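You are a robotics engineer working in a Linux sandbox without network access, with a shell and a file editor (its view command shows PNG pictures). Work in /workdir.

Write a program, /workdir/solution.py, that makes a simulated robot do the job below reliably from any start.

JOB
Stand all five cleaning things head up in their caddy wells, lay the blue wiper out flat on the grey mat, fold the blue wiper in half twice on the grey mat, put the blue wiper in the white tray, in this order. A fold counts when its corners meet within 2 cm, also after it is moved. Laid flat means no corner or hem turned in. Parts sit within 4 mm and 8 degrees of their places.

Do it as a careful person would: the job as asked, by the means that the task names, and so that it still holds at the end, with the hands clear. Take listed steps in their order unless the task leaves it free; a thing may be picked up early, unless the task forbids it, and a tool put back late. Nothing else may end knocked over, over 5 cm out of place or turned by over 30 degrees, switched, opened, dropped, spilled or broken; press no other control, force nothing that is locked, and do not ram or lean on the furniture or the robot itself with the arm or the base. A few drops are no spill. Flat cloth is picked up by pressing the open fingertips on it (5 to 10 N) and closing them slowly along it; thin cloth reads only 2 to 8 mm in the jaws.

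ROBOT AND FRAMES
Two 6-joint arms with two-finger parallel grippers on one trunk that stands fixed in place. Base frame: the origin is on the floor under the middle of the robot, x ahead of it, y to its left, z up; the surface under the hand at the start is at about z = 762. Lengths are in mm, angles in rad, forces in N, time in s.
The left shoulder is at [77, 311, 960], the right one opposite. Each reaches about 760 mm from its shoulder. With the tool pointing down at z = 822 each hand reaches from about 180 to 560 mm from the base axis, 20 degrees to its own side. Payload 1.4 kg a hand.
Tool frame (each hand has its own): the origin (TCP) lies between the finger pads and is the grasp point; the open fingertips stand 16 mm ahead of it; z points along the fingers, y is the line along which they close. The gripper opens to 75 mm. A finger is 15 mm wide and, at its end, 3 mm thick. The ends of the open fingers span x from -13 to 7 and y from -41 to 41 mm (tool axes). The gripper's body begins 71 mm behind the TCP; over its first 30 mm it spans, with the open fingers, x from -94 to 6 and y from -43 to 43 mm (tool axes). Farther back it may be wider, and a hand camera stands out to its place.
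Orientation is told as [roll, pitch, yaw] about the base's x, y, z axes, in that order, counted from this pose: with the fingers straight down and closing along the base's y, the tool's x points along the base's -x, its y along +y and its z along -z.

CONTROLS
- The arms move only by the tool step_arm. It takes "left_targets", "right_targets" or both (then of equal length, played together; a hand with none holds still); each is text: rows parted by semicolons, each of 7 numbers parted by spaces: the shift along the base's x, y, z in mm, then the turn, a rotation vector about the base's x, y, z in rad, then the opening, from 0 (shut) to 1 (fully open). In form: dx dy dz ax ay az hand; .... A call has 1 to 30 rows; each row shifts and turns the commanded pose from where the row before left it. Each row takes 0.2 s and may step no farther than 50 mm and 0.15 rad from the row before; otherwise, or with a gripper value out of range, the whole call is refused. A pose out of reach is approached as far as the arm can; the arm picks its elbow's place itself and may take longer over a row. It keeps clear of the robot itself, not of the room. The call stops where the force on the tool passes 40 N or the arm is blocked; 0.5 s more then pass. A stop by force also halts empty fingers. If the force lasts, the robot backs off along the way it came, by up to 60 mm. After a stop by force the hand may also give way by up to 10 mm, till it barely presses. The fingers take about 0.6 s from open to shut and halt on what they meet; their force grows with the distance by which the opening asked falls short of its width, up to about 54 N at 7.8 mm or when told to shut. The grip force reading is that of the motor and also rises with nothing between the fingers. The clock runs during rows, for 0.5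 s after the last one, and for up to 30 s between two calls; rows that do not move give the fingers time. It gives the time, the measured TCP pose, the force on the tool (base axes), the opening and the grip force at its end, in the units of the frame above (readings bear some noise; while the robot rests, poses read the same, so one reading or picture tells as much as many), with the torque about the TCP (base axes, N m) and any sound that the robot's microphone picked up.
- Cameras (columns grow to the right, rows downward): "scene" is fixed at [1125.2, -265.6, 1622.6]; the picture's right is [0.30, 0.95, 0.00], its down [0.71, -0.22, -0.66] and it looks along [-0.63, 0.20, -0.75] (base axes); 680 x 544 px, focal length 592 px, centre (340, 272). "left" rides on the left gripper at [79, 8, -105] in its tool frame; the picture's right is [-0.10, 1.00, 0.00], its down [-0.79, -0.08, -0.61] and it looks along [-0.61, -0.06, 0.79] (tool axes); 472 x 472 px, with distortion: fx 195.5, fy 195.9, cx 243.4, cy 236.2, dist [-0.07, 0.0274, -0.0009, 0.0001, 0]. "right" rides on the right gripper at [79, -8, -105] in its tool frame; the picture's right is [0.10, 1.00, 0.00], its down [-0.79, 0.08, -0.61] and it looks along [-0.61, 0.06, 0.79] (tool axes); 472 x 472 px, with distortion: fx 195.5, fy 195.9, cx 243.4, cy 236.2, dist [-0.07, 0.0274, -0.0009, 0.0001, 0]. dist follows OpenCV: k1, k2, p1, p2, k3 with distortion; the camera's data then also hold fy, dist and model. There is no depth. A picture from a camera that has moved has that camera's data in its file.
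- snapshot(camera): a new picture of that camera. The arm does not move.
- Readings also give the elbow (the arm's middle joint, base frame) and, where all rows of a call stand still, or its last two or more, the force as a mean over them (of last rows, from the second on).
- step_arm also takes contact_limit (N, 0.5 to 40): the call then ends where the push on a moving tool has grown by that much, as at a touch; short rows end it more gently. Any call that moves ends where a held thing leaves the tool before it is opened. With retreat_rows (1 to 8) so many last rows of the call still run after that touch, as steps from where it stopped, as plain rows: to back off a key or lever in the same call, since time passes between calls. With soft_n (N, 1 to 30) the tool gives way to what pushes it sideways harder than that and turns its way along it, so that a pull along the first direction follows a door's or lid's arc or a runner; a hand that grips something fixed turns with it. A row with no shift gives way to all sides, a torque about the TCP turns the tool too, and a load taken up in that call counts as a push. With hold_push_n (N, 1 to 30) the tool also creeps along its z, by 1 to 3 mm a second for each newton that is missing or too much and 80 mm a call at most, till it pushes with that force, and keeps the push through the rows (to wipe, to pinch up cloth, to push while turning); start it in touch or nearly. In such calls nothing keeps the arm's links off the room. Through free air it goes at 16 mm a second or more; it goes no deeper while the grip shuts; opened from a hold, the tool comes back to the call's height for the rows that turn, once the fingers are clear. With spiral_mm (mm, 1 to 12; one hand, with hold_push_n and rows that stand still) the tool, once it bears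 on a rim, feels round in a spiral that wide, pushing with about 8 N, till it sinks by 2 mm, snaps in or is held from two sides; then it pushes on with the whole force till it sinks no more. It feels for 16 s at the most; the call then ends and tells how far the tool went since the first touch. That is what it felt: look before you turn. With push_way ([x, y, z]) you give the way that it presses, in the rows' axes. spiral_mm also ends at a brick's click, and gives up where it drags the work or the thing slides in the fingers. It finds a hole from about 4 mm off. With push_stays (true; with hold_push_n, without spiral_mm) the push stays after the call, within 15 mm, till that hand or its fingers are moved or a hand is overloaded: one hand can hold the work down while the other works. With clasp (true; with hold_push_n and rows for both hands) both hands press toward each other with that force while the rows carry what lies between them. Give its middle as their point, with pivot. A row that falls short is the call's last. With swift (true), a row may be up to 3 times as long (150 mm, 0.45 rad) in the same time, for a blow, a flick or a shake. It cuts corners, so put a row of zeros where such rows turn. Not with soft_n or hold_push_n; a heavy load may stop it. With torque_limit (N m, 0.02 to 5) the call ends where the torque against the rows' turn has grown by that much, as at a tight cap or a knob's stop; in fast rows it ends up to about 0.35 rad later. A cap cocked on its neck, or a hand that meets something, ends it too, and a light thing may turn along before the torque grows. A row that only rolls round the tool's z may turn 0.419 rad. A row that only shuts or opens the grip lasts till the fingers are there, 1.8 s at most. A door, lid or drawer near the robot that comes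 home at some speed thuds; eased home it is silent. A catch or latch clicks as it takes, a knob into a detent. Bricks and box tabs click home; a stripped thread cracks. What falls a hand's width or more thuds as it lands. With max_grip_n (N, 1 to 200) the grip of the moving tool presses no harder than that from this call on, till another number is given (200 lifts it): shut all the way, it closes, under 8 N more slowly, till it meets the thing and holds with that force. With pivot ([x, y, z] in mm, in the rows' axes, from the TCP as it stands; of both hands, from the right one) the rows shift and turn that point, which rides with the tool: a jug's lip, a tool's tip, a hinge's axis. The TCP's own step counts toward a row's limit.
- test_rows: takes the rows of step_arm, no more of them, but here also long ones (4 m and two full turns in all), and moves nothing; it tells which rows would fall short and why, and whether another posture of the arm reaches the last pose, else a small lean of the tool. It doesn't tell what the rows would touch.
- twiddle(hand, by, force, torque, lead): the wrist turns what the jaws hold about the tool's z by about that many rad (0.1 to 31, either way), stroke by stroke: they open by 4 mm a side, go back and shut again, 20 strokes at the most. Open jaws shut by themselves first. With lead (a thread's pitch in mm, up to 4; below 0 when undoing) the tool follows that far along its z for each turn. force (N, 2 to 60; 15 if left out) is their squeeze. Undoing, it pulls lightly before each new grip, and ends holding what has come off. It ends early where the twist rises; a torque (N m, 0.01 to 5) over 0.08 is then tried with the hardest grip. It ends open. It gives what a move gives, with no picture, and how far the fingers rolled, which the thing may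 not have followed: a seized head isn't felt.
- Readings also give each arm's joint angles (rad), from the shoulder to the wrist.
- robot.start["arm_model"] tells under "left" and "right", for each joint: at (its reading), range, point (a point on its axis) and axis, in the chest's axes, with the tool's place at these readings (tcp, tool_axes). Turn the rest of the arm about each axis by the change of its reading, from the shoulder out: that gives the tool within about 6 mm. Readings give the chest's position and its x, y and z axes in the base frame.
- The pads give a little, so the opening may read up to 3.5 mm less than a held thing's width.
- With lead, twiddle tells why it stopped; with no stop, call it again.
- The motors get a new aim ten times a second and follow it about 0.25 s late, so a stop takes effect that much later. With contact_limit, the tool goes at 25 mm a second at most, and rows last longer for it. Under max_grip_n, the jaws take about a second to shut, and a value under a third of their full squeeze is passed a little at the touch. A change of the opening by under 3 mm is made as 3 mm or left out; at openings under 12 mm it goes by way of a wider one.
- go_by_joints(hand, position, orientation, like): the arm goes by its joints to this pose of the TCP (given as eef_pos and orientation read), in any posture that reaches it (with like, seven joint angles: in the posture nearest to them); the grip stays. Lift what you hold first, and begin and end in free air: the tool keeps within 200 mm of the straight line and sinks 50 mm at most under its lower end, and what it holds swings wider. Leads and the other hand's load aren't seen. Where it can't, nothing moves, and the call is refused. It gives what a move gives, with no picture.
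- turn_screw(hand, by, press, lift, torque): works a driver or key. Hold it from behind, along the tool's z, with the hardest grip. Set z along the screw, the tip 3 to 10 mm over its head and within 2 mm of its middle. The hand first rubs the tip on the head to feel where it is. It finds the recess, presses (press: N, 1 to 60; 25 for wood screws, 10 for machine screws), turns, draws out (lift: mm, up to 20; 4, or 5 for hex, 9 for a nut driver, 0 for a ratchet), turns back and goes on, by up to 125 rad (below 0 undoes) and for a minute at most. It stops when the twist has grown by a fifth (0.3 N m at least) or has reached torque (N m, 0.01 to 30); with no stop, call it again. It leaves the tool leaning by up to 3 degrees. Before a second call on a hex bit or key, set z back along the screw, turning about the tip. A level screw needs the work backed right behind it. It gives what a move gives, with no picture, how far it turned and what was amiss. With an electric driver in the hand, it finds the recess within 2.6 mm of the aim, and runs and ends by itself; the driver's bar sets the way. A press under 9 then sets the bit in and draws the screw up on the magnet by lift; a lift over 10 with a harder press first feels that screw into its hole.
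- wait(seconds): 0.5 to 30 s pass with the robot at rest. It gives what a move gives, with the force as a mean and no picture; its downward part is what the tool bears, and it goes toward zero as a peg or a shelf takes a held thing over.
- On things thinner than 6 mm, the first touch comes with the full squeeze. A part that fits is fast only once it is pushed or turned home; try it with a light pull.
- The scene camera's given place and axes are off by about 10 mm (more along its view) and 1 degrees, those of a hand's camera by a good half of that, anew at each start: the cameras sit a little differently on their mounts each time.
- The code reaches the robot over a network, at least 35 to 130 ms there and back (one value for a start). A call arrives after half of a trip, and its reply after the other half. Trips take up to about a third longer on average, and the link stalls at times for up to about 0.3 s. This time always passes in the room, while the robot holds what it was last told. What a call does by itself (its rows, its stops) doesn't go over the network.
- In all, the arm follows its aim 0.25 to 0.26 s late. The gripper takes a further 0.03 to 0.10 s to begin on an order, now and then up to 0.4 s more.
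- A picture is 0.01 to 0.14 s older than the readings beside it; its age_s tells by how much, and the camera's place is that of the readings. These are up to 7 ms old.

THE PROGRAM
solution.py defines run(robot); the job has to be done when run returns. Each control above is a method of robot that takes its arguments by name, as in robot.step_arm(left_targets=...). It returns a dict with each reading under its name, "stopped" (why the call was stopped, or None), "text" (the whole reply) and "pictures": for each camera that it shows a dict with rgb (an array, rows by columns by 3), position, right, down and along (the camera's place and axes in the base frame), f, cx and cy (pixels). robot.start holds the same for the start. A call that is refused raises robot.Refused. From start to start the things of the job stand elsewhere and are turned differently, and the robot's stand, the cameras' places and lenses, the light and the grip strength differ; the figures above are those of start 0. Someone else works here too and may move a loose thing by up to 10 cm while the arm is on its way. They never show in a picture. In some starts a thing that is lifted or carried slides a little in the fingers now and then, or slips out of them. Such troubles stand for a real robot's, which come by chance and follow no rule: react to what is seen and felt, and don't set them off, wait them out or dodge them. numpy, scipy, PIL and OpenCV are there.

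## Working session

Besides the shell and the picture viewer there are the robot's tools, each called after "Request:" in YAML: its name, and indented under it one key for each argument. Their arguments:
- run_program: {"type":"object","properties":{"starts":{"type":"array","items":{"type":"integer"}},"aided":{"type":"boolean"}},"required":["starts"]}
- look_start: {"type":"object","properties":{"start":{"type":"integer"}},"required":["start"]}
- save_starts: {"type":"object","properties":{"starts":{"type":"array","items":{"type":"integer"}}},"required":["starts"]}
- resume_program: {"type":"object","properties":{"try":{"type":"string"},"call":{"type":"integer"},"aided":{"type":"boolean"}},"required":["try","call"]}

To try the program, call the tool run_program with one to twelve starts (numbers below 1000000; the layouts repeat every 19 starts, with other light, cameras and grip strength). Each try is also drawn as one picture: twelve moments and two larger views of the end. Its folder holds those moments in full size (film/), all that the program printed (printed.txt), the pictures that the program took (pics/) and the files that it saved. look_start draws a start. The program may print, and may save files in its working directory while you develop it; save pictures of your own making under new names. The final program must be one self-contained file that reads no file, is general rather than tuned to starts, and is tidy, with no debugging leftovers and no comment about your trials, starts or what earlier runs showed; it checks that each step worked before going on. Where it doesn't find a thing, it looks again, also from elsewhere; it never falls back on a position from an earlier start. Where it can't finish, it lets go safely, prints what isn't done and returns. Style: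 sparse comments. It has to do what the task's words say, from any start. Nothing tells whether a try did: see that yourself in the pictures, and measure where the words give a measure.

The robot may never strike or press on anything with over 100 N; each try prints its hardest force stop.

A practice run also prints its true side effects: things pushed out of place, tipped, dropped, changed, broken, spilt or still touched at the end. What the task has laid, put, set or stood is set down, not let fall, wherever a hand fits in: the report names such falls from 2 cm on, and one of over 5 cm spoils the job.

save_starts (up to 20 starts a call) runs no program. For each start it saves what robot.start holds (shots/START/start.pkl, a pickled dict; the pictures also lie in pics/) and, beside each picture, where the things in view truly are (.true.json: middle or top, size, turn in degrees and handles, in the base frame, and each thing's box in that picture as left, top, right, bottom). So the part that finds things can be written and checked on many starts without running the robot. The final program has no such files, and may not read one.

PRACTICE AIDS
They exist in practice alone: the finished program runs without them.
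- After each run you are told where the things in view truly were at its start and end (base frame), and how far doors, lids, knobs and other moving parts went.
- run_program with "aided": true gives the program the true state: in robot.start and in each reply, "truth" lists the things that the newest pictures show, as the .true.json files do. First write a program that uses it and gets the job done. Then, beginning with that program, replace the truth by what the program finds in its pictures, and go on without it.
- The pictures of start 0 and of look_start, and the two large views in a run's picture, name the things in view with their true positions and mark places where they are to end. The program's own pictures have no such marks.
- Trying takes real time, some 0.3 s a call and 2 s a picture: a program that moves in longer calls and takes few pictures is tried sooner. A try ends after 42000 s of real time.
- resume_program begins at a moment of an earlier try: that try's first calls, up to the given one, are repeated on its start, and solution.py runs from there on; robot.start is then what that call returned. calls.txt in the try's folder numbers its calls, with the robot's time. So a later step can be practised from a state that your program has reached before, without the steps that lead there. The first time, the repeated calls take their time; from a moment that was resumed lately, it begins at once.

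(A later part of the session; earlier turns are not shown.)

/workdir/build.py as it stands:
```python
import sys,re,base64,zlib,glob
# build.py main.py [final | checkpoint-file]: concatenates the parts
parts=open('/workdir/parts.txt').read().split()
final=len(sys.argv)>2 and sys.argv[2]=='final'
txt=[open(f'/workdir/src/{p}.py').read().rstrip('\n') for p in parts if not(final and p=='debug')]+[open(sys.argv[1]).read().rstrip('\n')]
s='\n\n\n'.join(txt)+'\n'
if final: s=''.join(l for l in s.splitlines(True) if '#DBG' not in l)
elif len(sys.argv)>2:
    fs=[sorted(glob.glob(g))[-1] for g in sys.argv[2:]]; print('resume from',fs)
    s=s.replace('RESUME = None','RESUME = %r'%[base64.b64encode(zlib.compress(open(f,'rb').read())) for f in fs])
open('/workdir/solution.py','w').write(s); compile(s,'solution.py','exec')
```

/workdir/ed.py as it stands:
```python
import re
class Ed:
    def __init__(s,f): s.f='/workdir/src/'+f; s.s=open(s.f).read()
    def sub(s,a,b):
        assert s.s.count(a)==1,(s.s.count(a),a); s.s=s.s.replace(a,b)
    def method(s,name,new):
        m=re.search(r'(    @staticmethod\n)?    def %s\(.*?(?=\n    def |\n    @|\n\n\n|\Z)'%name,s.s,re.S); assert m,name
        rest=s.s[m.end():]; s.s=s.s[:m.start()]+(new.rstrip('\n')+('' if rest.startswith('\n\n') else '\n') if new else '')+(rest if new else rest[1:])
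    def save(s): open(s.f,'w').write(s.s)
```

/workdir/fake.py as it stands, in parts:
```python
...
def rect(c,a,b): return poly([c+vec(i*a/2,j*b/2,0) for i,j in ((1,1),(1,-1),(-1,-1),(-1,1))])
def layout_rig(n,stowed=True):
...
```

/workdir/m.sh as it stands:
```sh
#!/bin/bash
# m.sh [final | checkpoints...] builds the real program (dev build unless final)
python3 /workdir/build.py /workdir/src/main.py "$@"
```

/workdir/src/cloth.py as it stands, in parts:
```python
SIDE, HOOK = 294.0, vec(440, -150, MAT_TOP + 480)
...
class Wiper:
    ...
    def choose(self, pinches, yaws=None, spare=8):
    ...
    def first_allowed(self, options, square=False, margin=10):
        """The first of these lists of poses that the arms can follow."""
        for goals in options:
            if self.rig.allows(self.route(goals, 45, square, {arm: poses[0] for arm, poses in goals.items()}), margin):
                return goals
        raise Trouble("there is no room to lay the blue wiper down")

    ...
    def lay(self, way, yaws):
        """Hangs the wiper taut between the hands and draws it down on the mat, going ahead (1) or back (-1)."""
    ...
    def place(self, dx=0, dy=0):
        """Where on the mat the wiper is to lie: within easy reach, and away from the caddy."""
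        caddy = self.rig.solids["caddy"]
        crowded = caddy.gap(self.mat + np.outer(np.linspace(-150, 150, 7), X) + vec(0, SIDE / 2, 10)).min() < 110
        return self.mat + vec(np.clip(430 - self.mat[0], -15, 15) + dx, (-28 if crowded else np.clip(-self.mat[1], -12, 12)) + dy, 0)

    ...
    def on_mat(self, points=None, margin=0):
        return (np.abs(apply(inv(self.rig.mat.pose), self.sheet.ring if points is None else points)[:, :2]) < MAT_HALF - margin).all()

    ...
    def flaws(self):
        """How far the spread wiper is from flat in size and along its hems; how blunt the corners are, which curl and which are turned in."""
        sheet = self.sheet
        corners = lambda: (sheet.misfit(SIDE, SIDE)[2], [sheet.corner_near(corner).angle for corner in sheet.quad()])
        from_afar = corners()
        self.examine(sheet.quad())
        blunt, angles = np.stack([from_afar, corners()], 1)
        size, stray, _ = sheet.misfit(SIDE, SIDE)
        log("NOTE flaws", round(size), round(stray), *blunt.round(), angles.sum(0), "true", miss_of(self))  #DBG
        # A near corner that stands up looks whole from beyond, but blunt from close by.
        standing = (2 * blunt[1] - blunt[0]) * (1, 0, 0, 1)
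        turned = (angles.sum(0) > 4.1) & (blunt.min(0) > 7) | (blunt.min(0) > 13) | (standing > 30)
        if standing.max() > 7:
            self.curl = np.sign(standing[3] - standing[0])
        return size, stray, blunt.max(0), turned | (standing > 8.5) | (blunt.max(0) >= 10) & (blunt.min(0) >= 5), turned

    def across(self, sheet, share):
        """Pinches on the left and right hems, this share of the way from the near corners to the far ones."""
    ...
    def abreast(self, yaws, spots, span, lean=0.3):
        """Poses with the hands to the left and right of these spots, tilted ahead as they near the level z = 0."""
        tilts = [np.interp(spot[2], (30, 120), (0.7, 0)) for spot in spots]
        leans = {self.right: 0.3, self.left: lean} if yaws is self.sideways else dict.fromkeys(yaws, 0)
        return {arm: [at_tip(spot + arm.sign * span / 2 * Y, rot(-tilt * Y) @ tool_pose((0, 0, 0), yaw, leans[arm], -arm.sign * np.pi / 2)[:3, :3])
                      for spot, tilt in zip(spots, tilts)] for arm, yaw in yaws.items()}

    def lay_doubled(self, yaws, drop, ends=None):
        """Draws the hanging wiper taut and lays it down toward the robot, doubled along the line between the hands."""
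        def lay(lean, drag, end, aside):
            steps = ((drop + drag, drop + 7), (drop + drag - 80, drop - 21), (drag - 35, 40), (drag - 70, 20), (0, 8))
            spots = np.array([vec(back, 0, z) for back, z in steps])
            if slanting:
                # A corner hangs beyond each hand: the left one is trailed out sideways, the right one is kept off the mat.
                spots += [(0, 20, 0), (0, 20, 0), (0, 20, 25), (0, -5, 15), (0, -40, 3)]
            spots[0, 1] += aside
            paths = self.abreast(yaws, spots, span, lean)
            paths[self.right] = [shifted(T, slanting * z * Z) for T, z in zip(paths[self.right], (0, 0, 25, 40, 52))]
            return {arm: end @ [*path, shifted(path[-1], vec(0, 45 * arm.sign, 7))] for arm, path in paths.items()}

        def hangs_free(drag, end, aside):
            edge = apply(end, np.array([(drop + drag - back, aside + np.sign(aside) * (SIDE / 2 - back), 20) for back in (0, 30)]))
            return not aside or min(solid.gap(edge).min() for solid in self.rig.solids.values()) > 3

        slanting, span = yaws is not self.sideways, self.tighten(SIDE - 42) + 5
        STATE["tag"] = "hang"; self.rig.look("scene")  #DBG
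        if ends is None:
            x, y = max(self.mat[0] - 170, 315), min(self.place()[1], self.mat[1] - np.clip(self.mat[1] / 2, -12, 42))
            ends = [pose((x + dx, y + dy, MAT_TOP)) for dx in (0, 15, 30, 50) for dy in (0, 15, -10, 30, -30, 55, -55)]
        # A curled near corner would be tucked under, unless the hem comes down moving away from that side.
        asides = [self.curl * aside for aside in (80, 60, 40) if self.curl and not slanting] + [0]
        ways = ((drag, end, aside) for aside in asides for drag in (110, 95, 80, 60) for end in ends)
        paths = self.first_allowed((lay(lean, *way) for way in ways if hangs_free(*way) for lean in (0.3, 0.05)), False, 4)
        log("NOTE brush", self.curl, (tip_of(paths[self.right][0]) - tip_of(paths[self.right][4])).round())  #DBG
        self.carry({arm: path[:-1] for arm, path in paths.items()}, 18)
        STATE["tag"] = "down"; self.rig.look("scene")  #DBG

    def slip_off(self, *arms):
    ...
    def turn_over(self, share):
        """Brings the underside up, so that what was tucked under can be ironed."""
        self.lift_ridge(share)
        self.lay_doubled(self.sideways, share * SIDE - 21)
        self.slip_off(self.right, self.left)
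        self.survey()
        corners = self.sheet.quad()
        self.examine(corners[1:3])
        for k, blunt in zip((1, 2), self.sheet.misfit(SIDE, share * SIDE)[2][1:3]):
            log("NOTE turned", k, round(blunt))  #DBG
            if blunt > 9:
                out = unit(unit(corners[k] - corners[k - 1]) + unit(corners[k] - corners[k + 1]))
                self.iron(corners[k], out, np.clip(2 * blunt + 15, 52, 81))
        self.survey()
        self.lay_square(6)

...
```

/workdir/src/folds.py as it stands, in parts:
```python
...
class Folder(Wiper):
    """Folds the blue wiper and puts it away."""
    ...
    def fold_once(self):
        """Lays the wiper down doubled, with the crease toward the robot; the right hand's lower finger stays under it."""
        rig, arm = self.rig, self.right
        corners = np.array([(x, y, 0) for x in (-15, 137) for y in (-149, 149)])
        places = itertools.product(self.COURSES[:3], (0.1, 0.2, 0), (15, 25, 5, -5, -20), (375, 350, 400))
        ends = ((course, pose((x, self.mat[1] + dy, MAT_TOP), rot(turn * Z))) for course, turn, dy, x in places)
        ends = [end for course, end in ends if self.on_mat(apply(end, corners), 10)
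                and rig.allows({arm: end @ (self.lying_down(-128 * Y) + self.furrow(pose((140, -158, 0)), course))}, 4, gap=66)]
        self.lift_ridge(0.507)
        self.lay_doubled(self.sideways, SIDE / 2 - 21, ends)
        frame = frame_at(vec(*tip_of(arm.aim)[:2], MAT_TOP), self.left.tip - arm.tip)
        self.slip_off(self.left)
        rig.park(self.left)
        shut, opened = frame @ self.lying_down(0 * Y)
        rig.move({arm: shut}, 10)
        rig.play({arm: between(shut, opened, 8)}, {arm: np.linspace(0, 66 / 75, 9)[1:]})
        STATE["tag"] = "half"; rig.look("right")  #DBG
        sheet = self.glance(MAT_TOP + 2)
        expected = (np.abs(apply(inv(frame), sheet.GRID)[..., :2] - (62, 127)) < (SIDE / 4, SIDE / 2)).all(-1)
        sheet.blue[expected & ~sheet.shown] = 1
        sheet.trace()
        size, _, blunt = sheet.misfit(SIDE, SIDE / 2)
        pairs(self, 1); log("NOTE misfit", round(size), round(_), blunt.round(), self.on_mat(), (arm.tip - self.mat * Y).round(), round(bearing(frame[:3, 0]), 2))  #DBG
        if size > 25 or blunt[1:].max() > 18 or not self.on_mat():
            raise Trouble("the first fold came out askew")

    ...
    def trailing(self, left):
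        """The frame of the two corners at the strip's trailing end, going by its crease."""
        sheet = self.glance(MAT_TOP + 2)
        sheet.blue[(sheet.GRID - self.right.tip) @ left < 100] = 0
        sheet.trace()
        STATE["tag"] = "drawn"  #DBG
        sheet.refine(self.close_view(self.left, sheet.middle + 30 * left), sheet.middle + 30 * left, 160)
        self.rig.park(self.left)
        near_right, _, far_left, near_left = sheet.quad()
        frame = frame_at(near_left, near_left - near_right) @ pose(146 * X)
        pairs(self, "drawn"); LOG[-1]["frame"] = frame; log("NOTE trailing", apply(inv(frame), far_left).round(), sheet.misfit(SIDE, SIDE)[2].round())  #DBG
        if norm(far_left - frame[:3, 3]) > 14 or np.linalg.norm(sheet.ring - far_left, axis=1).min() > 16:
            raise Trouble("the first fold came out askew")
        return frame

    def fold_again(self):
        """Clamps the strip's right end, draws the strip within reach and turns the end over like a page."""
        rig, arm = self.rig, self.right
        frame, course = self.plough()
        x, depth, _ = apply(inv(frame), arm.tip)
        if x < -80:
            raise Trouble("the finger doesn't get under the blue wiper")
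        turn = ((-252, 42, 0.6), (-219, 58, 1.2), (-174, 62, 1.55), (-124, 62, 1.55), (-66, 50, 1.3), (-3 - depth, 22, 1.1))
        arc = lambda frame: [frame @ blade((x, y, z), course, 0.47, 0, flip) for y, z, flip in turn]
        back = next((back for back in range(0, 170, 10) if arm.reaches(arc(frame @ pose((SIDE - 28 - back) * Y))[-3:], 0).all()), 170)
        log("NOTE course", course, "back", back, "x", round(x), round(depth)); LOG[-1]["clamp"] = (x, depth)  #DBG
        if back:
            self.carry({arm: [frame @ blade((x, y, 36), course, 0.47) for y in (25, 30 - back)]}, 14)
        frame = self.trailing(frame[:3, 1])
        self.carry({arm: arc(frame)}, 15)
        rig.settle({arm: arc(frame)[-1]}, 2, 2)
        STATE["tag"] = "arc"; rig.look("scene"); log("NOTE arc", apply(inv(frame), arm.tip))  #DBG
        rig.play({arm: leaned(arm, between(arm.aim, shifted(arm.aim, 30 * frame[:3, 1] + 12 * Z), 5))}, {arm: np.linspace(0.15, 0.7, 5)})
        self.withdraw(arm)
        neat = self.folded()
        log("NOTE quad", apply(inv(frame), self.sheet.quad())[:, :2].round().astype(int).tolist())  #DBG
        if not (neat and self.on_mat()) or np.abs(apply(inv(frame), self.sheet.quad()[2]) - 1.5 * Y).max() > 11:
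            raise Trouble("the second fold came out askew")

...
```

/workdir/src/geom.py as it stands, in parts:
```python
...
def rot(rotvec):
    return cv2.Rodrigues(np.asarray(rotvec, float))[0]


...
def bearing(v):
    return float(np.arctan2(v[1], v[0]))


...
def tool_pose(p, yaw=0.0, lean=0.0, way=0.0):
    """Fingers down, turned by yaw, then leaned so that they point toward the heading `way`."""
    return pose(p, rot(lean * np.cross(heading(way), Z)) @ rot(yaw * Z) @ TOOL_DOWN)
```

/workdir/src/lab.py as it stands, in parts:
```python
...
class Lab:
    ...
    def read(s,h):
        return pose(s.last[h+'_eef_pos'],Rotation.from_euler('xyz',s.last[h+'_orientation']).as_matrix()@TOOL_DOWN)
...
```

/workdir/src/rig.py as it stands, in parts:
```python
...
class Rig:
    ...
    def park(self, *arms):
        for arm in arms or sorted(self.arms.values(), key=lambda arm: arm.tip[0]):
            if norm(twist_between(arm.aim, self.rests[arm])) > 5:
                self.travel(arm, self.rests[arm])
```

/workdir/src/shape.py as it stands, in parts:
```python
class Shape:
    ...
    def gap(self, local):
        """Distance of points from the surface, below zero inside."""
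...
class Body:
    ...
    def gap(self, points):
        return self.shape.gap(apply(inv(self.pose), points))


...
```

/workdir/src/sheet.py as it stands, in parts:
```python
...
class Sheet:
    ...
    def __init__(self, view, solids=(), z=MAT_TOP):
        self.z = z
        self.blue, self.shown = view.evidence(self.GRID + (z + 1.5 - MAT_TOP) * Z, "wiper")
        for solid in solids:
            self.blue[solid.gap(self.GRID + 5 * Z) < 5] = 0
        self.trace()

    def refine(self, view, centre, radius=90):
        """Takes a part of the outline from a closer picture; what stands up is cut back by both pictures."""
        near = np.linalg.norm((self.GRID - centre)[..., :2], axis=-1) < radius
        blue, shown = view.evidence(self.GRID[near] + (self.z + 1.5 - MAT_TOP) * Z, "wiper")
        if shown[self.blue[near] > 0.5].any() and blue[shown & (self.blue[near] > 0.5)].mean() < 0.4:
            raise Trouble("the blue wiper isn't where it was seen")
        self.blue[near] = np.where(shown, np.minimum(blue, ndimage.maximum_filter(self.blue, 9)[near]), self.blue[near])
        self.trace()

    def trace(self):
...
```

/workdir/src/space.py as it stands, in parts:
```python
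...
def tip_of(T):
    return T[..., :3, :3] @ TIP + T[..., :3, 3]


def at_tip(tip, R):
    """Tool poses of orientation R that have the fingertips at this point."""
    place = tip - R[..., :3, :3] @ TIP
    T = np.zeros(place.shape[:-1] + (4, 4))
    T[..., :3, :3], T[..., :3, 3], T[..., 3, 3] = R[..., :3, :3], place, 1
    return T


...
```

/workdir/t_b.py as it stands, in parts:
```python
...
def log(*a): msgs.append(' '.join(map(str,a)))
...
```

```bash
cd /workdir && cat src/arm.py | sed -n 1,148p | grep -v "^$" | head -150 && cat fake.py t_f.py && grep -n "def leaned" -A14 src/space.py && grep -n "def tool_pose" -A8 src/*.py
```

```text
FINGERTIP, TIP = vec(5.1, 39.1, 16.0), vec(2, 0, 15)
# A finger is a triangular plate. Along the tool's z: its far edge and its half thickness.
FINGER = [(13.5, -9, 2), (8, -13, 2.5), (1, -19, 3.2), (-7, -26, 4.2), (-16, -35, 5.6), (-27, -48, 7.7),
          (-40, -66, 10.2), (-58, -94, 13.5)]
PALM = np.array(list(itertools.product((-95, -18), (-50, 50), (-62, -230))), float)
def hand_balls(gap):
    """Balls (x, y, z, radius) that fill the hand, in the tool frame."""
    balls = [(x, way * (gap / 2 + r), z, r) for z, edge, r in FINGER for way in (-1, 1)
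             for x in np.linspace(edge + r, 7 - r, 5)]
    balls += [(x, y, -87, 18) for x in (-82, -57, -32, -8) for y in (-28, 0, 28)]
    balls += [(-44, 0, z, 31) for z in (-110, -140, -170, -200)]
    return np.array(balls + [(5, 0, -123, 7), (25, 0, -123, 7), (45, 0, -123, 7), (81, 0, -121, 23)], float)
def finger_corners(gap, way):
    """Corners of a solid a little larger than one finger, in the tool frame."""
    sections = [(17.5, -6, 2)] + FINGER
    return np.array([(x, way * (gap / 2 + y), z) for z, edge, r in sections for x in (edge - 1, 9) for y in (-2, 2 * r + 2)])
class Arm:
    """One arm, with a model of how its true pose departs from the readings, learned from its camera."""
    # Joint offsets, base shift and turn, camera shift and turn, sag, play.
    USUAL = np.r_[np.zeros(10), np.radians(-0.6), np.zeros(7), np.radians([0.05, 0.08, 0.4, 0.21, 0.17])]
    DOUBT = np.r_[np.radians([0.5, 0.5, 0.8, 4, 3, 4]), 18, 10, 4, np.radians([0.25, 0.6, 1.2]),
                  4, 4, 9, np.radians([0.45] * 3), np.radians([0.03, 0.06, 0.2, 0.15, 0.12])]
    STIFFNESS = vec(80, 80, 80, 10, 10, 10)
    def __init__(self, start, side):
        self.side, self.sign = side, 1 if side == "left" else -1
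        self.chain = Chain(start, side)
        self.error, self.doubt = self.USUAL.copy(), np.diag(self.DOUBT ** 2)
        self.sightings, self.tips = [], []
        self.opening, self.load = 1.0, np.zeros((0, 4))
        self.take(start)
        self.command = self.reading
        self.mount = inv(self.reading) @ View(start["pictures"][side]).told
        self.calibrate()
    def take(self, reply):
        get = lambda key: np.array(reply[f"{self.side}_{key}"], float)
        self.reading = pose(get("eef_pos"), Rotation.from_euler("xyz", get("orientation")).as_matrix() @ TOOL_DOWN)
        self.joints = self.chain.inverse(self.reading)
        self.force, self.gap = get("contact_force"), float(get("finger_gap"))
    def slack(self, q, error):
        loads = self.chain.loads(q)
        slack = error[:6] + loads * np.r_[0, error[18:21], 0, 0]
        return slack + np.tanh(loads * 10) * np.r_[0, 0, 0, error[21:23], 0]
    def footing(self, error):
        return nudged(pose(self.chain.base), error[6:12]) @ pose(-self.chain.base)
    def tool_at(self, q, error=None):
        error = self.error if error is None else error
        return self.footing(error) @ self.chain.forward(q + self.slack(q, error))
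    def true_mount(self, error=None):
        return self.mount @ nudged(np.eye(4), (self.error if error is None else error)[12:18])
    def joints_for(self, T):
        q = self.chain.inverse(inv(self.footing(self.error)) @ T)
        return q - self.slack(q - self.slack(q, self.error), self.error)
    def pushing(self, T, force, point=TIP):
        """The aim at which the soft joints make the tool, held up at T, push with this force."""
        q = self.joints_for(T)
        tool, points, axes = self.chain.frames(q)
        torques = (np.cross(apply(tool, point) - points, force) * axes).sum(1) / 1000
        return T @ inv(self.tool_at(q)) @ self.tool_at(q + torques / self.STIFFNESS)
    def reaches(self, T, margin=0.04):
        return self.chain.margin(self.joints_for(np.asarray(T))) > margin
    def balls(self, T, gap=None):
        """Centres and radii of balls that fill the load, the hand and the arm at tool poses T."""
        hand = np.r_[self.load, hand_balls(self.gap if gap is None else gap)]
        T = np.asarray(T)
        points = self.chain.frames(self.joints_for(T))[1]
        links = [points[..., j, :] * (1 - f) + points[..., j + 1, :] * f for j in (1, 2) for f in (0.2, 0.4, 0.6, 0.8, 1)]
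        links = np.stack(links + [points[..., 4, :], points[..., 0, :]], -2) + self.error[6:9]
        centres = hand[:, :3] @ np.swapaxes(T[..., :3, :3], -1, -2) + T[..., None, :3, 3]
        return np.concatenate([centres, links], -2), np.r_[hand[:, 3], [44] * 10, 60, 50]
    @property
    def pose(self):
        return self.tool_at(self.joints)
    @property
    def aim(self):
        return self.tool_at(self.chain.inverse(self.command))
    @property
    def tip(self):
        return apply(self.pose, TIP)
    def camera_spread(self, q):
        camera = lambda error: self.tool_at(q, error) @ self.true_mount(error)
        now = camera(self.error)
        J = np.array([twist_between(now, camera(self.error + step)) for step in np.diag(self.DOUBT) * 0.01]).T
        J /= self.DOUBT * 0.01
        return J @ self.doubt @ J.T + spread_of(0.7, 0.15)
    def add_sighting(self, view, q):
        noise = spread_of(0.4, 0.1)
        values, vectors = np.linalg.eigh(view.info @ np.linalg.inv(np.eye(6) + noise @ view.info))
        self.sightings.append((q, view.pose, (vectors * np.sqrt(np.maximum(values, 0))).T))
    def add_fingertips(self, view):
        """Measures the points of the open fingers where they stand against the mat."""
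        for way in (-1, 1):
            point = FINGERTIP * vec(1, way, 1)
            u, v = np.round(view.pixels(apply(inv(self.true_mount()), point))).astype(int)
            patch = view.image[v - 24:v + 25, u - 22:u + 23].mean(2)
            dark = cv2.resize(patch, None, fx=4, fy=4, interpolation=cv2.INTER_CUBIC) < 0.68 * np.median(patch[:8])
            labels = ndimage.label(dark)[0]
            dark &= labels == np.bincount(labels[-1], dark[-1]).argmax()
            rows = np.flatnonzero(dark.any(1))
            if len(rows) and 8 < rows[0] < 170 and np.median(view.map("mat")[v - 24:v + 4, u - 22:u + 23]) > 0.7:
                columns = np.nonzero(dark[rows[0]:rows[0] + 8])[1]
                if np.ptp(columns) < 32 and not dark[:rows[0] + 12, [0, -1]].any():
                    apex = (vec(columns.mean(), rows[0] - 0.5) + 0.5) / 4 - 0.5 + (u - 22, v - 24)
                    self.tips.append((point, apex, view.pixels))
    def calibrate(self):
        # In the middle of its field the grasp point is read nearly right, however the hand is tilted.
        middle = tool_pose((400, 280 * self.sign, 850))
        blank = (self.chain.inverse(middle), np.eye(4), np.zeros((6, 6)))
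        q, seen, roots = (np.array(column) for column in zip(blank, *self.sightings))
        near = lambda apex, reach: sum(norm(apex - tip[1]) < reach for tip in self.tips)
        agreeing = [tip for tip in self.tips if 2 * near(tip[1], 2) > near(tip[1], 55)]
        def misses(scaled):
            error = self.USUAL + scaled * self.DOUBT
            mount, tools = self.true_mount(error), self.tool_at(q, error)
            cameras = tools @ mount
            turn = Rotation.from_matrix(cameras[:, :3, :3] @ seen[:, :3, :3].transpose(0, 2, 1)).as_rotvec()
            twist = np.c_[cameras[:, :3, 3] - seen[:, :3, 3], turn]
            tips = [(pixels(apply(inv(mount), point)) - apex) / 0.6 for point, apex, pixels in agreeing]
            return np.r_[(roots @ twist[..., None]).ravel(), np.ravel(tips), (tools[0] - middle)[:3, 3] / 6, scaled]
        first = (self.error - self.USUAL) / self.DOUBT
        fit = optimize.least_squares(misses, first, loss="soft_l1", f_scale=2.5, max_nfev=15)
        self.error = self.USUAL + fit.x * self.DOUBT
        self.doubt = np.linalg.inv(fit.jac.T @ fit.jac + 0.1 * np.eye(len(first))) * np.outer(self.DOUBT, self.DOUBT)
exec(open('dev.py').read())
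class Fake:
    """kinematic stand-in"""
    class Refused(Exception): pass
    def __init__(s,start):
        s.start=start; s.n=0; s.truth=None; s.t=0; s.state={k:v for k,v in start.items() if k.startswith(('left','right'))}
        s.T={a:pose(start[a+'_eef_pos'],Rotation.from_euler('xyz',start[a+'_orientation']).as_matrix()@TOOL_DOWN) for a in SIDES}; s.gap={a:75 for a in SIDES}; s.taut=None
    def reply(s):
        s.n+=1; r=dict(s.state,stopped=None,t=s.t)
        T=dict(s.T)
        if max(s.gap.values())<3 and s.taut:
            d=T['left'][:3,3]-T['right'][:3,3]; e=max(0,norm(d)-s.taut)*unit(d)/2; T={'left':shifted(T['left'],-e),'right':shifted(T['right'],e)}
        for a in SIDES:
            r[a+'_eef_pos']=T[a][:3,3]; r[a+'_orientation']=Rotation.from_matrix(T[a][:3,:3]@TOOL_DOWN).as_euler('xyz'); r[a+'_finger_gap']=s.gap[a]
        return r
    def step_arm(s,**k):
        for a in SIDES:
            if a+'_targets' in k:
                rows=[np.array(r.split(),float) for r in k[a+'_targets'].split(';')]
                for r in rows:
                    assert norm(r[:3])<=50 and norm(r[3:6])<=0.15 and 0<=r[6]<=1
                    s.T[a]=nudged(s.T[a],r[:6]); s.gap[a]=max(2,75*r[6])
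        s.t+=0.2*len(rows)+0.5; return s.reply()
    def wait(s,seconds): return s.reply()
    def snapshot(s,camera):
        p=s.start['pictures'][camera]; return dict(pictures={camera:{**p,'rgb':np.zeros((8,8,3),np.uint8)}})
def log(*a): print(*a)
def record(*a): pass
def checkpoint(*a,**k): pass
def judge(*a): pass
def report(*a): pass
def fake_rig(cp):
    D=pickle.load(open(cp,'rb')); f=Fake(D['start']); rig=Rig(f); rig.mat,rig.scene_pose,rig.gains=Body(MAT,D['mat']),D['scene'],D['gains']
    rig.solids={n:Body({**SHAPES,'caddy':CADDY,'tray':TRAY,'rest':REST}[n],T) for n,T in D['solids'].items()}
    for s,a in rig.arms.items(): a.__dict__.update(D['arms'][s]); f.T[s]=a.command
    rig.note(f.reply()); return rig,D
def logged_sheet(run,n):
    return Sheet(view_of(next(e for e in load_run(run)['log'] if e['n']==n)))
Sheet.refine=lambda *a:None
Rig.learn=lambda *a:None
def poly(pts):
    S=Sheet.__new__(Sheet); S.z=MAT_TOP; S.shown=np.ones(S.GRID.shape[:2],bool)
    m=np.zeros(S.GRID.shape[:2],np.uint8); cv2.fillPoly(m,[np.int32((np.array(pts)[:,:2]-S.GRID[0,0,:2])[:,::-1]/S.CELL)],1); S.blue=np.float32(m); S.trace(); return S
def rect(c,a,b): return poly([c+vec(i*a/2,j*b/2,0) for i,j in ((1,1),(1,-1),(-1,-1),(-1,1))])
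def layout_rig(n,stowed=True):
    start=pickle.load(open(f'shots/{n}/start.pkl','rb')); T={}
    for f in glob.glob(f'shots/{n}/pics/*.true.json'): T.update(tdict(json.load(open(f))['things']))
    f=Fake(start); rig=Rig(f); rig.note(f.reply()); rig.T=T
    rig.mat=Body(MAT,pose(vec(*T['grey mat']['top'][:2],MAT_TOP))); t=T['wiper tray']
    rig.solids['tray']=Body(TRAY,pose(vec(*t['top'][:2],TABLE),rot(np.radians(t['yaw'])*Z)))
    C=rig.solids['caddy']=Body(CADDY,truth_pose(T['cleaning caddy']))
    for k,sh in SHAPES.items(): rig.solids[k]=Body(sh,C.pose@pose((WELLS[k][0],0,4)) if stowed else truth_pose(T[k]))
    return rig
top_falls_short=lambda *a:False
exec(open('fake.py').read())
import time
msgs=[]
def log(*a): msgs.append(' '.join(map(str,a)))
LOG.append({})
def pairs(*a): pass
def trace(*a): pass
def rr(c,a,b,t): return poly([c+rot(t*Z)@vec(i*a/2,j*b/2,0) for i,j in ((1,1),(1,-1),(-1,-1),(-1,1))])
def locate_tray(rig): return rig.solids['tray'].pose
for n in map(int,sys.argv[1:]):
    rig=layout_rig(n); w=Folder(rig); rig.park(); msgs.clear(); rig.robot.taut=256; R=rig.right; t0=time.process_time(); out=[]
    play=rig.play; worst=[200,'']
    def pl(paths,*a,**k):
        c=rig.clearance({a:np.array(p) for a,p in paths.items()}).min() if len({len(p) for p in paths.values()})==1 else 200
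        if c<worst[0]: worst[:]=round(c),st
        return play(paths,*a,**k)
    rig.play=pl
    def setg(f):
        def g(z): w.sheet=f(); return w.sheet
        w.glance=g
    try:
        w.sheet=rect(w.place(),294,294); st='one'
        tn=lambda: bearing(R.pose[:3,2])-.45; setg(lambda: rr(level(R.tip-33*R.pose[:3,1])+rot(tn()*Z)@vec(-19+75,-21+147,0),150,294,tn()))
        w.fold_once(); rig.robot.taut=None; T=tn(); Q=rot(T*Z); out.append((round(T,2),w.sheet.quad()[0][0].round(),(w.sheet.middle-w.mat)[1].round()))
        st='two'; c=[w.sheet.middle]
        def g():
            if R.tip[2]<900 and R in w.holds: c[0]=level(R.tip)+Q@vec(-13,122,0); return rr(c[0],150,294,T)
            return rr(c[0]+75*Q@Y,150,144,T)
        setg(g); w.fold_again(); out.append([m[5:32] for m in msgs if 'NOTE pin' in m or 'course' in m])
        st='tray'; f=rig.robot.reply
        def rep(): r=f(); r['right_finger_gap']=max(8,r['right_finger_gap']); return r
        rig.robot.reply=rep
        setg(lambda: rect(level(R.tip)+40*Y,147,144) if R.tip[2]<900 and R in w.holds else rect(rig.solids['tray'].pose[:3,3],147,147))
        w.put_away()
        print(n,'ok',w.mat[:2],out,[m[-18:] for m in msgs if 'over rim' in m],worst,round(time.process_time()-t0))
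    except Trouble as t: print(n,st,w.mat[:2],out,t,why())
39:def leaned(arm, path, square=False, margin=0.1):
40-    """The poses, leaned outward no more than the arm's reach asks; if square, only about the line of the fingertips."""
41-    path = np.reshape(path, (-1, 4, 4))
42-    tips = tip_of(path)
43-    axes = -path[:, :3, 1] if square else np.cross(unit(level(tips - arm.chain.base)), Z)
44-
45-    def by(leans):
46-        turned = Rotation.from_rotvec((axes * leans[..., None]).reshape(-1, 3)).as_matrix()
47-        return at_tip(tips, turned.reshape(leans.shape + (3, 3)) @ path[:, :3, :3])
48-
49-    leans = np.arange(0, 1.5, 0.05)
50-    margins = arm.chain.margin(arm.joints_for(by(np.tile(leans[:, None], len(path)))))
51-    least = leans[(np.minimum(margins, margin) - leans[:, None] * 1e-3).argmax(0)]
52-    if len(path) > 2:
53-        least[:-1] = ndimage.uniform_filter1d(ndimage.maximum_filter1d(least, 3), 3)[:-1]
src/geom.py:78:def tool_pose(p, yaw=0.0, lean=0.0, way=0.0):
src/geom.py-79-    """Fingers down, turned by yaw, then leaned so that they point toward the heading `way`."""
src/geom.py-80-    return pose(p, rot(lean * np.cross(heading(way), Z)) @ rot(yaw * Z) @ TOOL_DOWN)
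```

```bash
cd /workdir && ./m.sh >/dev/null && cat > t_22.py <<'E'
exec(open('fake.py').read())
for n in range(19):
    rig=layout_rig(n); w=Folder(rig); rig.park(); out=[]
    for d in (0*X,15*X+15*Y,-15*X-15*Y):
        P=w.across(rect(w.place()+d,294,294),0.507)
        c=w.choose(P,w.sideways) or w.choose(P,w.sideways,3)
        out.append(c and [(round(float(-a.sign*c[a][1][1,2]),1),round(float(bearing(P[a].out)),1)) for a in c])
    print(n,w.mat[:2],out)
E
python3 t_22.py
```

```text
0 [455. -50.] [[(0.0, -0.0), (-0.0, 0.0)], [(0.0, 0.0), (-0.0, 0.0)], [(0.0, 0.0), (-0.0, 0.0)]]
1 [ 455. -100.] [[(0.0, -0.0), (-0.0, -0.0)], [(0.0, 0.0), (-0.0, -0.0)], [(0.0, 0.0), (-0.0, 0.0)]]
2 [405. -50.] [[(0.0, 0.0), (-0.0, -0.0)], [(0.0, -0.0), (-0.0, -0.0)], [(0.0, -0.0), (-0.0, -0.0)]]
3 [405.  50.] [[(0.0, 0.1), (-0.0, 0.0)], [(0.0, 0.1), (-0.0, -0.0)], [(0.0, 0.1), (-0.0, 0.0)]]
4 [505.  50.] [[(0.0, -0.0), (-0.0, -0.0)], [(0.0, 0.0), (-0.0, 0.0)], [(0.0, 0.0), (-0.0, 0.0)]]
5 [505.   0.] [[(0.0, -0.0), (-0.0, -0.0)], [(0.0, 0.0), (-0.0, 0.0)], [(0.0, 0.0), (-0.0, 0.0)]]
6 [405.   0.] [[(0.0, -0.0), (-0.0, -0.0)], [(0.0, 0.0), (-0.0, 0.0)], [(0.0, 0.0), (-0.0, -0.0)]]
7 [405. 100.] [[(0.0, 0.2), (-0.0, -0.0)], [(0.0, 0.2), (-0.0, 0.0)], [(0.0, 0.2), (-0.0, 0.0)]]
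8 [455.  50.] [[(0.0, 0.0), (-0.0, -0.0)], [(0.0, 0.0), (-0.0, 0.0)], [(0.0, 0.0), (-0.0, -0.0)]]
9 [455. 100.] [[(0.0, 0.1), (-0.0, -0.0)], [(0.0, 0.2), (-0.0, -0.0)], [(0.0, 0.1), (-0.0, 0.0)]]
10 [455.   0.] [[(0.0, -0.0), (-0.0, -0.0)], [(0.0, 0.0), (-0.0, 0.0)], [(0.0, 0.0), (-0.0, 0.0)]]
11 [405.   0.] [[(0.0, 0.0), (-0.0, 0.0)], [(0.0, 0.0), (-0.0, 0.0)], [(0.0, -0.0), (-0.0, 0.0)]]
12 [405.  50.] [[(0.0, 0.0), (-0.0, -0.0)], [(0.0, 0.1), (-0.0, 0.0)], [(0.0, 0.0), (-0.0, -0.0)]]
13 [505.   0.] [[(0.0, -0.0), (-0.0, -0.0)], [(0.0, 0.0), (-0.0, 0.0)], [(0.0, 0.0), (-0.0, 0.0)]]
14 [405.  50.] [[(0.0, 0.0), (-0.0, -0.0)], [(0.0, 0.1), (-0.0, 0.0)], [(0.0, 0.0), (-0.0, -0.0)]]
15 [455.  50.] [[(0.0, 0.1), (-0.0, 0.0)], [(0.0, 0.1), (-0.0, 0.0)], [(0.0, 0.0), (-0.0, 0.0)]]
16 [ 505. -100.] [[(0.0, 0.0), (0.1, 0.0)], [(0.0, 0.0), (0.1, -0.0)], [(0.0, 0.0), (0.1, 0.0)]]
17 [405. -50.] [[(0.0, -0.0), (-0.0, -0.0)], [(0.0, 0.0), (-0.0, 0.0)], [(0.0, 0.0), (-0.0, 0.0)]]
18 [ 455. -100.] [[(0.0, -0.0), (-0.0, -0.0)], [(0.0, 0.0), (-0.0, -0.0)], [(0.0, 0.0), (-0.0, 0.0)]]
```

```bash
cd /workdir && cat > /tmp/e.py <<'E'
from ed import Ed
e=Ed('cloth.py')
e.method('abreast','''    def abreast(self, yaws, spots, span, leans=(0, 0, 0)):
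        """Poses with the hands to the left and right of these spots, tilted ahead as they near the level z = 0."""
        def held(arm, spot):
            tilt, lean = np.interp(spot[2], (30, 120), (0.7, 0)), np.interp(spot[2], (8, 40), (leans[arm.sign], leans[0]))
            return at_tip(spot + arm.sign * span / 2 * Y, rot(-tilt * Y) @ tool_pose((0, 0, 0), yaws[arm], lean, -arm.sign * np.pi / 2)[:3, :3])

        return {arm: [held(arm, spot) for spot in spots] for arm in yaws}
''')
e.sub('def lay(lean, drag, end, aside):','def lay(leans, drag, end, aside):')
e.sub('paths = self.abreast(yaws, spots, span, lean)','paths = self.abreast(yaws, spots, span, leans)')
e.sub('''        ways = ((drag, end, aside) for aside in asides for drag in (110, 95, 80, 60) for end in ends)
        paths = self.first_allowed((lay(lean, *way) for way in ways if hangs_free(*way) for lean in (0.3, 0.05)), False, 4)
        log("NOTE brush", self.curl, (tip_of(paths[self.right][0]) - tip_of(paths[self.right][4])).round())  #DBG
''','''        ways = ((drag, end, aside) for aside in asides for drag in (110, 95, 80, 60) for end in ends)
        # How far both hands lean inward in the air, where it makes the layers billow, and the left and the right one at the end.
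        leanings = [(0, 0, 0)] if slanting else [(0, 0, 0.3), (0.1, 0.3, 0.3)]
        paths = self.first_allowed((lay(leans, *way) for way in ways if hangs_free(*way) for leans in leanings), False, 4)
        log("NOTE brush", self.curl, (tip_of(paths[self.right][0]) - tip_of(paths[self.right][4])).round(), -paths[self.left][0][1, 2].round(1))  #DBG
''')
e.sub('if standing.max() > 7:','if standing.max() > 10:')
e.sub('self.lay_doubled(self.sideways, share * SIDE - 21)','self.lay_doubled(self.sideways, share * SIDE - 15)')
e.save()
e=Ed('folds.py')
e.sub('SIDE / 2 - 21, ends)','SIDE / 2 - 14, ends)')
e.sub('blunt[1:].max() > 18 or not self.on_mat():','blunt[1:].max() > 18 or not self.on_mat(margin=-12):')
e.sub('if not (neat and self.on_mat()) or','if not (neat and self.on_mat(margin=-12)) or')
e.sub('''        sheet.blue[(sheet.GRID - self.right.tip) @ left < 100] = 0
        sheet.trace()
''','''        sheet.clear((sheet.GRID - self.right.tip) @ left < 100)
''')
e.save()
e=Ed('sheet.py')
e.sub('''        for solid in solids:
            self.blue[solid.gap(self.GRID + 5 * Z) < 5] = 0
        self.trace()
''','''        self.clear(np.any([solid.gap(self.GRID + 5 * Z) < 5 for solid in solids], 0))

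    def clear(self, cells):
        self.blue[cells], self.shown[cells] = 0, True
        self.trace()
''')
e.sub('''        self.blue[near] = np.where(shown, np.minimum(blue, ndimage.maximum_filter(self.blue, 9)[near]), self.blue[near])
''','''        most = ndimage.maximum_filter(np.where(self.shown, self.blue, 1), 9)[near]
        self.blue[near] = np.where(shown, np.minimum(blue, most), self.blue[near])
        self.shown[near] |= shown
''')
e.save()
E
PYTHONPATH=. python3 /tmp/e.py && ./tf.sh; (python3 t_b.py 0 1 2 3 4 5 6 7 8 > /tmp/a.txt & python3 t_b.py 9 10 11 12 13 14 15 16 17 18 > /tmp/b.txt; wait); cat /tmp/a.txt /tmp/b.txt
```

```text
0 ok [455. -50.] [(0.2, (364.0), (21.0)), ['course 1.15 back 0 x -66 22']] ['.] 1 -38 0.85 0.95'] [1, 'two'] 3
1 ok [ 455. -100.] [(0.1, (350.0), (16.0)), ['course 1.15 back 0 x -65 23']] ['] -3 -46 0.85 0.65'] [9, 'tray'] 3
2 ok [405. -50.] [(0.2, (364.0), (21.0)), ['course 1.15 back 0 x -66 22']] ['.78] 4 -45 1.0 1.1'] [-3, 'two'] 3
3 ok [405.  50.] [(0.1, (348.0), (16.0)), ['course 1.15 back 50 x -64 2']] ['38] 0 -40 1.0 1.05'] [10, 'tray'] 3
4 ok [505.  50.] [(0.1, (374.0), (15.0)), ['course 1.15 back 60 x -64 2']] ['8] -2 -44 0.85 0.9'] [8, 'tray'] 3
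5 ok [505.   0.] [(0.1, (374.0), (15.0)), ['course 1.15 back 10 x -64 2']] ['.] 1 -38 0.85 0.95'] [8, 'tray'] 3
6 ok [405.   0.] [(0.1, (374.0), (25.0)), ['course 1.15 back 20 x -64 2']] ['7] -2 -44 1.0 1.05'] [1, 'two'] 3
7 ok [405. 100.] [(0.2, (390.0), (22.0)), ['course 1.15 back 120 x -64 ']] ['18] -8 -52 1.0 1.0'] [1, 'two'] 3
8 ok [455.  50.] [(0.1, (374.0), (15.0)), ['course 1.15 back 60 x -64 2']] ['19] 1 -40 1.0 1.05'] [3, 'two'] 3
9 ok [455. 100.] [(0.1, (374.0), (17.0)), ['course 1.15 back 120 x -63 ']] ['19] 1 -40 1.15 1.2'] [1, 'two'] 3
10 ok [455.   0.] [(0.1, (374.0), (25.0)), ['course 1.15 back 20 x -64 2']] ['] -1 -43 0.85 0.95'] [2, 'two'] 3
11 ok [405.   0.] [(0.1, (374.0), (15.0)), ['course 1.15 back 10 x -64 2']] ['6] -2 -44 0.85 0.9'] [1, 'two'] 3
12 one [405.  50.] [] there is no room to carry the blue wiper r reach -0.03 28/35 j3 beam 50 room 50 alcohol dispenser; l reach 0.19 6/35 j3 beam 36 room 36 alcohol dispenser apart 49
13 ok [505.   0.] [(0.1, (374.0), (15.0)), ['course 1.15 back 10 x -64 2']] ['91] 6 -47 0.85 0.9'] [8, 'tray'] 3
14 one [405.  50.] [] there is no room to carry the blue wiper r reach -0.03 28/35 j3 beam 50 room 50 alcohol dispenser; l reach 0.19 6/35 j3 beam 36 room 36 alcohol dispenser apart 49
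15 ok [455.  50.] [(0.1, (374.0), (16.0)), ['course 1.15 back 70 x -64 2']] ['1] 0 -42 0.85 0.95'] [8, 'tray'] 3
16 ok [ 505. -100.] [(0.1, (374.0), (15.0)), ['course 1.15 back 0 x -65 23']] ['.] 1 -38 0.85 0.75'] [7, 'tray'] 2
17 ok [405. -50.] [(0.1, (350.0), (25.0)), ['course 1.15 back 0 x -65 23']] ['] -5 -48 0.85 0.85'] [1, 'two'] 3
18 ok [ 455. -100.] [(0.1, (350.0), (16.0)), ['course 1.15 back 0 x -65 23']] ['.7] 4 -44 0.85 0.9'] [8, 'tray'] 3
0 [455. -50.] ['1 [222. 127. 132.] -0.0', '-1 [254. -30. 132.] -0.0'] [[1, 1, 1], [1, 1, 1], [1, 1, 1], [1, 1, 1]] 5
1 [ 455. -100.] ['1 [234. 104. 132.] -0.0', '-1 [250. -55. 132.] -0.0'] [[1, 0, 1], [1, 0, 1], [1, 1, 1], [1, 1, 1]] 5
2 [405. -50.] ['1 [234. 104. 132.] -0.0', '-1 [254. -30. 132.] -0.0'] [[1, 1, 1], [1, 1, 1], [1, 1, 1], [1, 1, 1]] 5
3 [405.  50.] ['1 [234. 104. 132.] -0.0', '-1 [250. -55. 132.] -0.0'] [[1, 1, 1], [1, 1, 1], [1, 1, 1], [1, 1, 1]] 5
4 [505.  50.] ['1 [243.  80. 132.] 0.1', '-1 [250. -55. 132.] -0.0'] [[1, 1, 1], [1, 1, 1], [1, 1, 1], [1, 1, 1]] 4
5 [505.   0.] ['1 [234. 104. 132.] -0.0', '-1 [250. -55. 132.] -0.0'] [[1, 1, 1], [1, 1, 1], [1, 1, 1], [1, 1, 1]] 4
6 [405.   0.] ['1 [222. 127. 132.] -0.0', '-1 [250. -55. 132.] -0.0'] [[1, 1, 1], [1, 1, 1], [1, 1, 1], [1, 1, 1]] 5
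7 [405. 100.] ['1 [222. 127. 132.] -0.0', '-1 [254. -30. 132.] -0.0'] [[1, 1, 1], [1, 1, 1], [1, 1, 1], [1, 1, 1]] 5
8 [455.  50.] ['1 [234. 104. 132.] -0.0', '-1 [250. -55. 132.] -0.0'] [[1, 1, 1], [1, 1, 1], [1, 1, 1], [1, 1, 1]] 5
9 [455. 100.] ['1 [234. 104. 132.] 0.1', '-1 [250. -55. 132.] 0.1'] [[1, 1, 1], [1, 1, 1], [1, 1, 1], [1, 1, 1]] 5
10 [455.   0.] ['1 [234. 104. 132.] -0.0', '-1 [250. -55. 132.] -0.0'] [[1, 1, 1], [1, 1, 1], [1, 1, 1], [1, 1, 1]] 5
11 [405.   0.] ['1 [234. 104. 132.] -0.0', '-1 [250. -55. 132.] -0.0'] [[1, 1, 1], [1, 1, 1], [1, 1, 1], [1, 1, 1]] 5
12 [405.  50.] ['1 [243.  60. 132.] 0.1', 'there is no room to carry the blue wiper'] [[1, 1, 1], [1, 1, 1], [1, 1, 1], [1, 1, 1]] 5
13 [505.   0.] ['1 [234. 104. 132.] -0.0', '-1 [250. -55. 132.] -0.0'] [[1, 1, 1], [1, 1, 1], [1, 1, 1], [1, 1, 1]] 4
14 [405.  50.] ['there is no room to carry the blue wiper', 'there is no room to carry the blue wiper'] [[1, 1, 1], [1, 1, 1], [1, 1, 1], [1, 1, 1]] 4
15 [455.  50.] ['1 [234. 104. 132.] -0.0', '-1 [250. -55. 132.] -0.0'] [[1, 1, 1], [1, 1, 1], [1, 1, 1], [1, 1, 1]] 5
16 [ 505. -100.] ['1 [234. 104. 132.] -0.0', '-1 [250. -55. 132.] -0.0'] [[1, 1, 1], [1, 1, 1], [1, 1, 1], [1, 1, 1]] 4
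17 [405. -50.] ['1 [234. 104. 132.] -0.0', '-1 [250. -55. 132.] -0.0'] [[1, 1, 1], [1, 1, 1], [1, 1, 1], [1, 1, 1]] 5
18 [ 455. -100.] ['1 [243.  80. 132.] -0.0', '-1 [250. -55. 132.] -0.0'] [[0, 0, 0], [0, 0, 1], [1, 0, 1], [1, 0, 1]] 5
```

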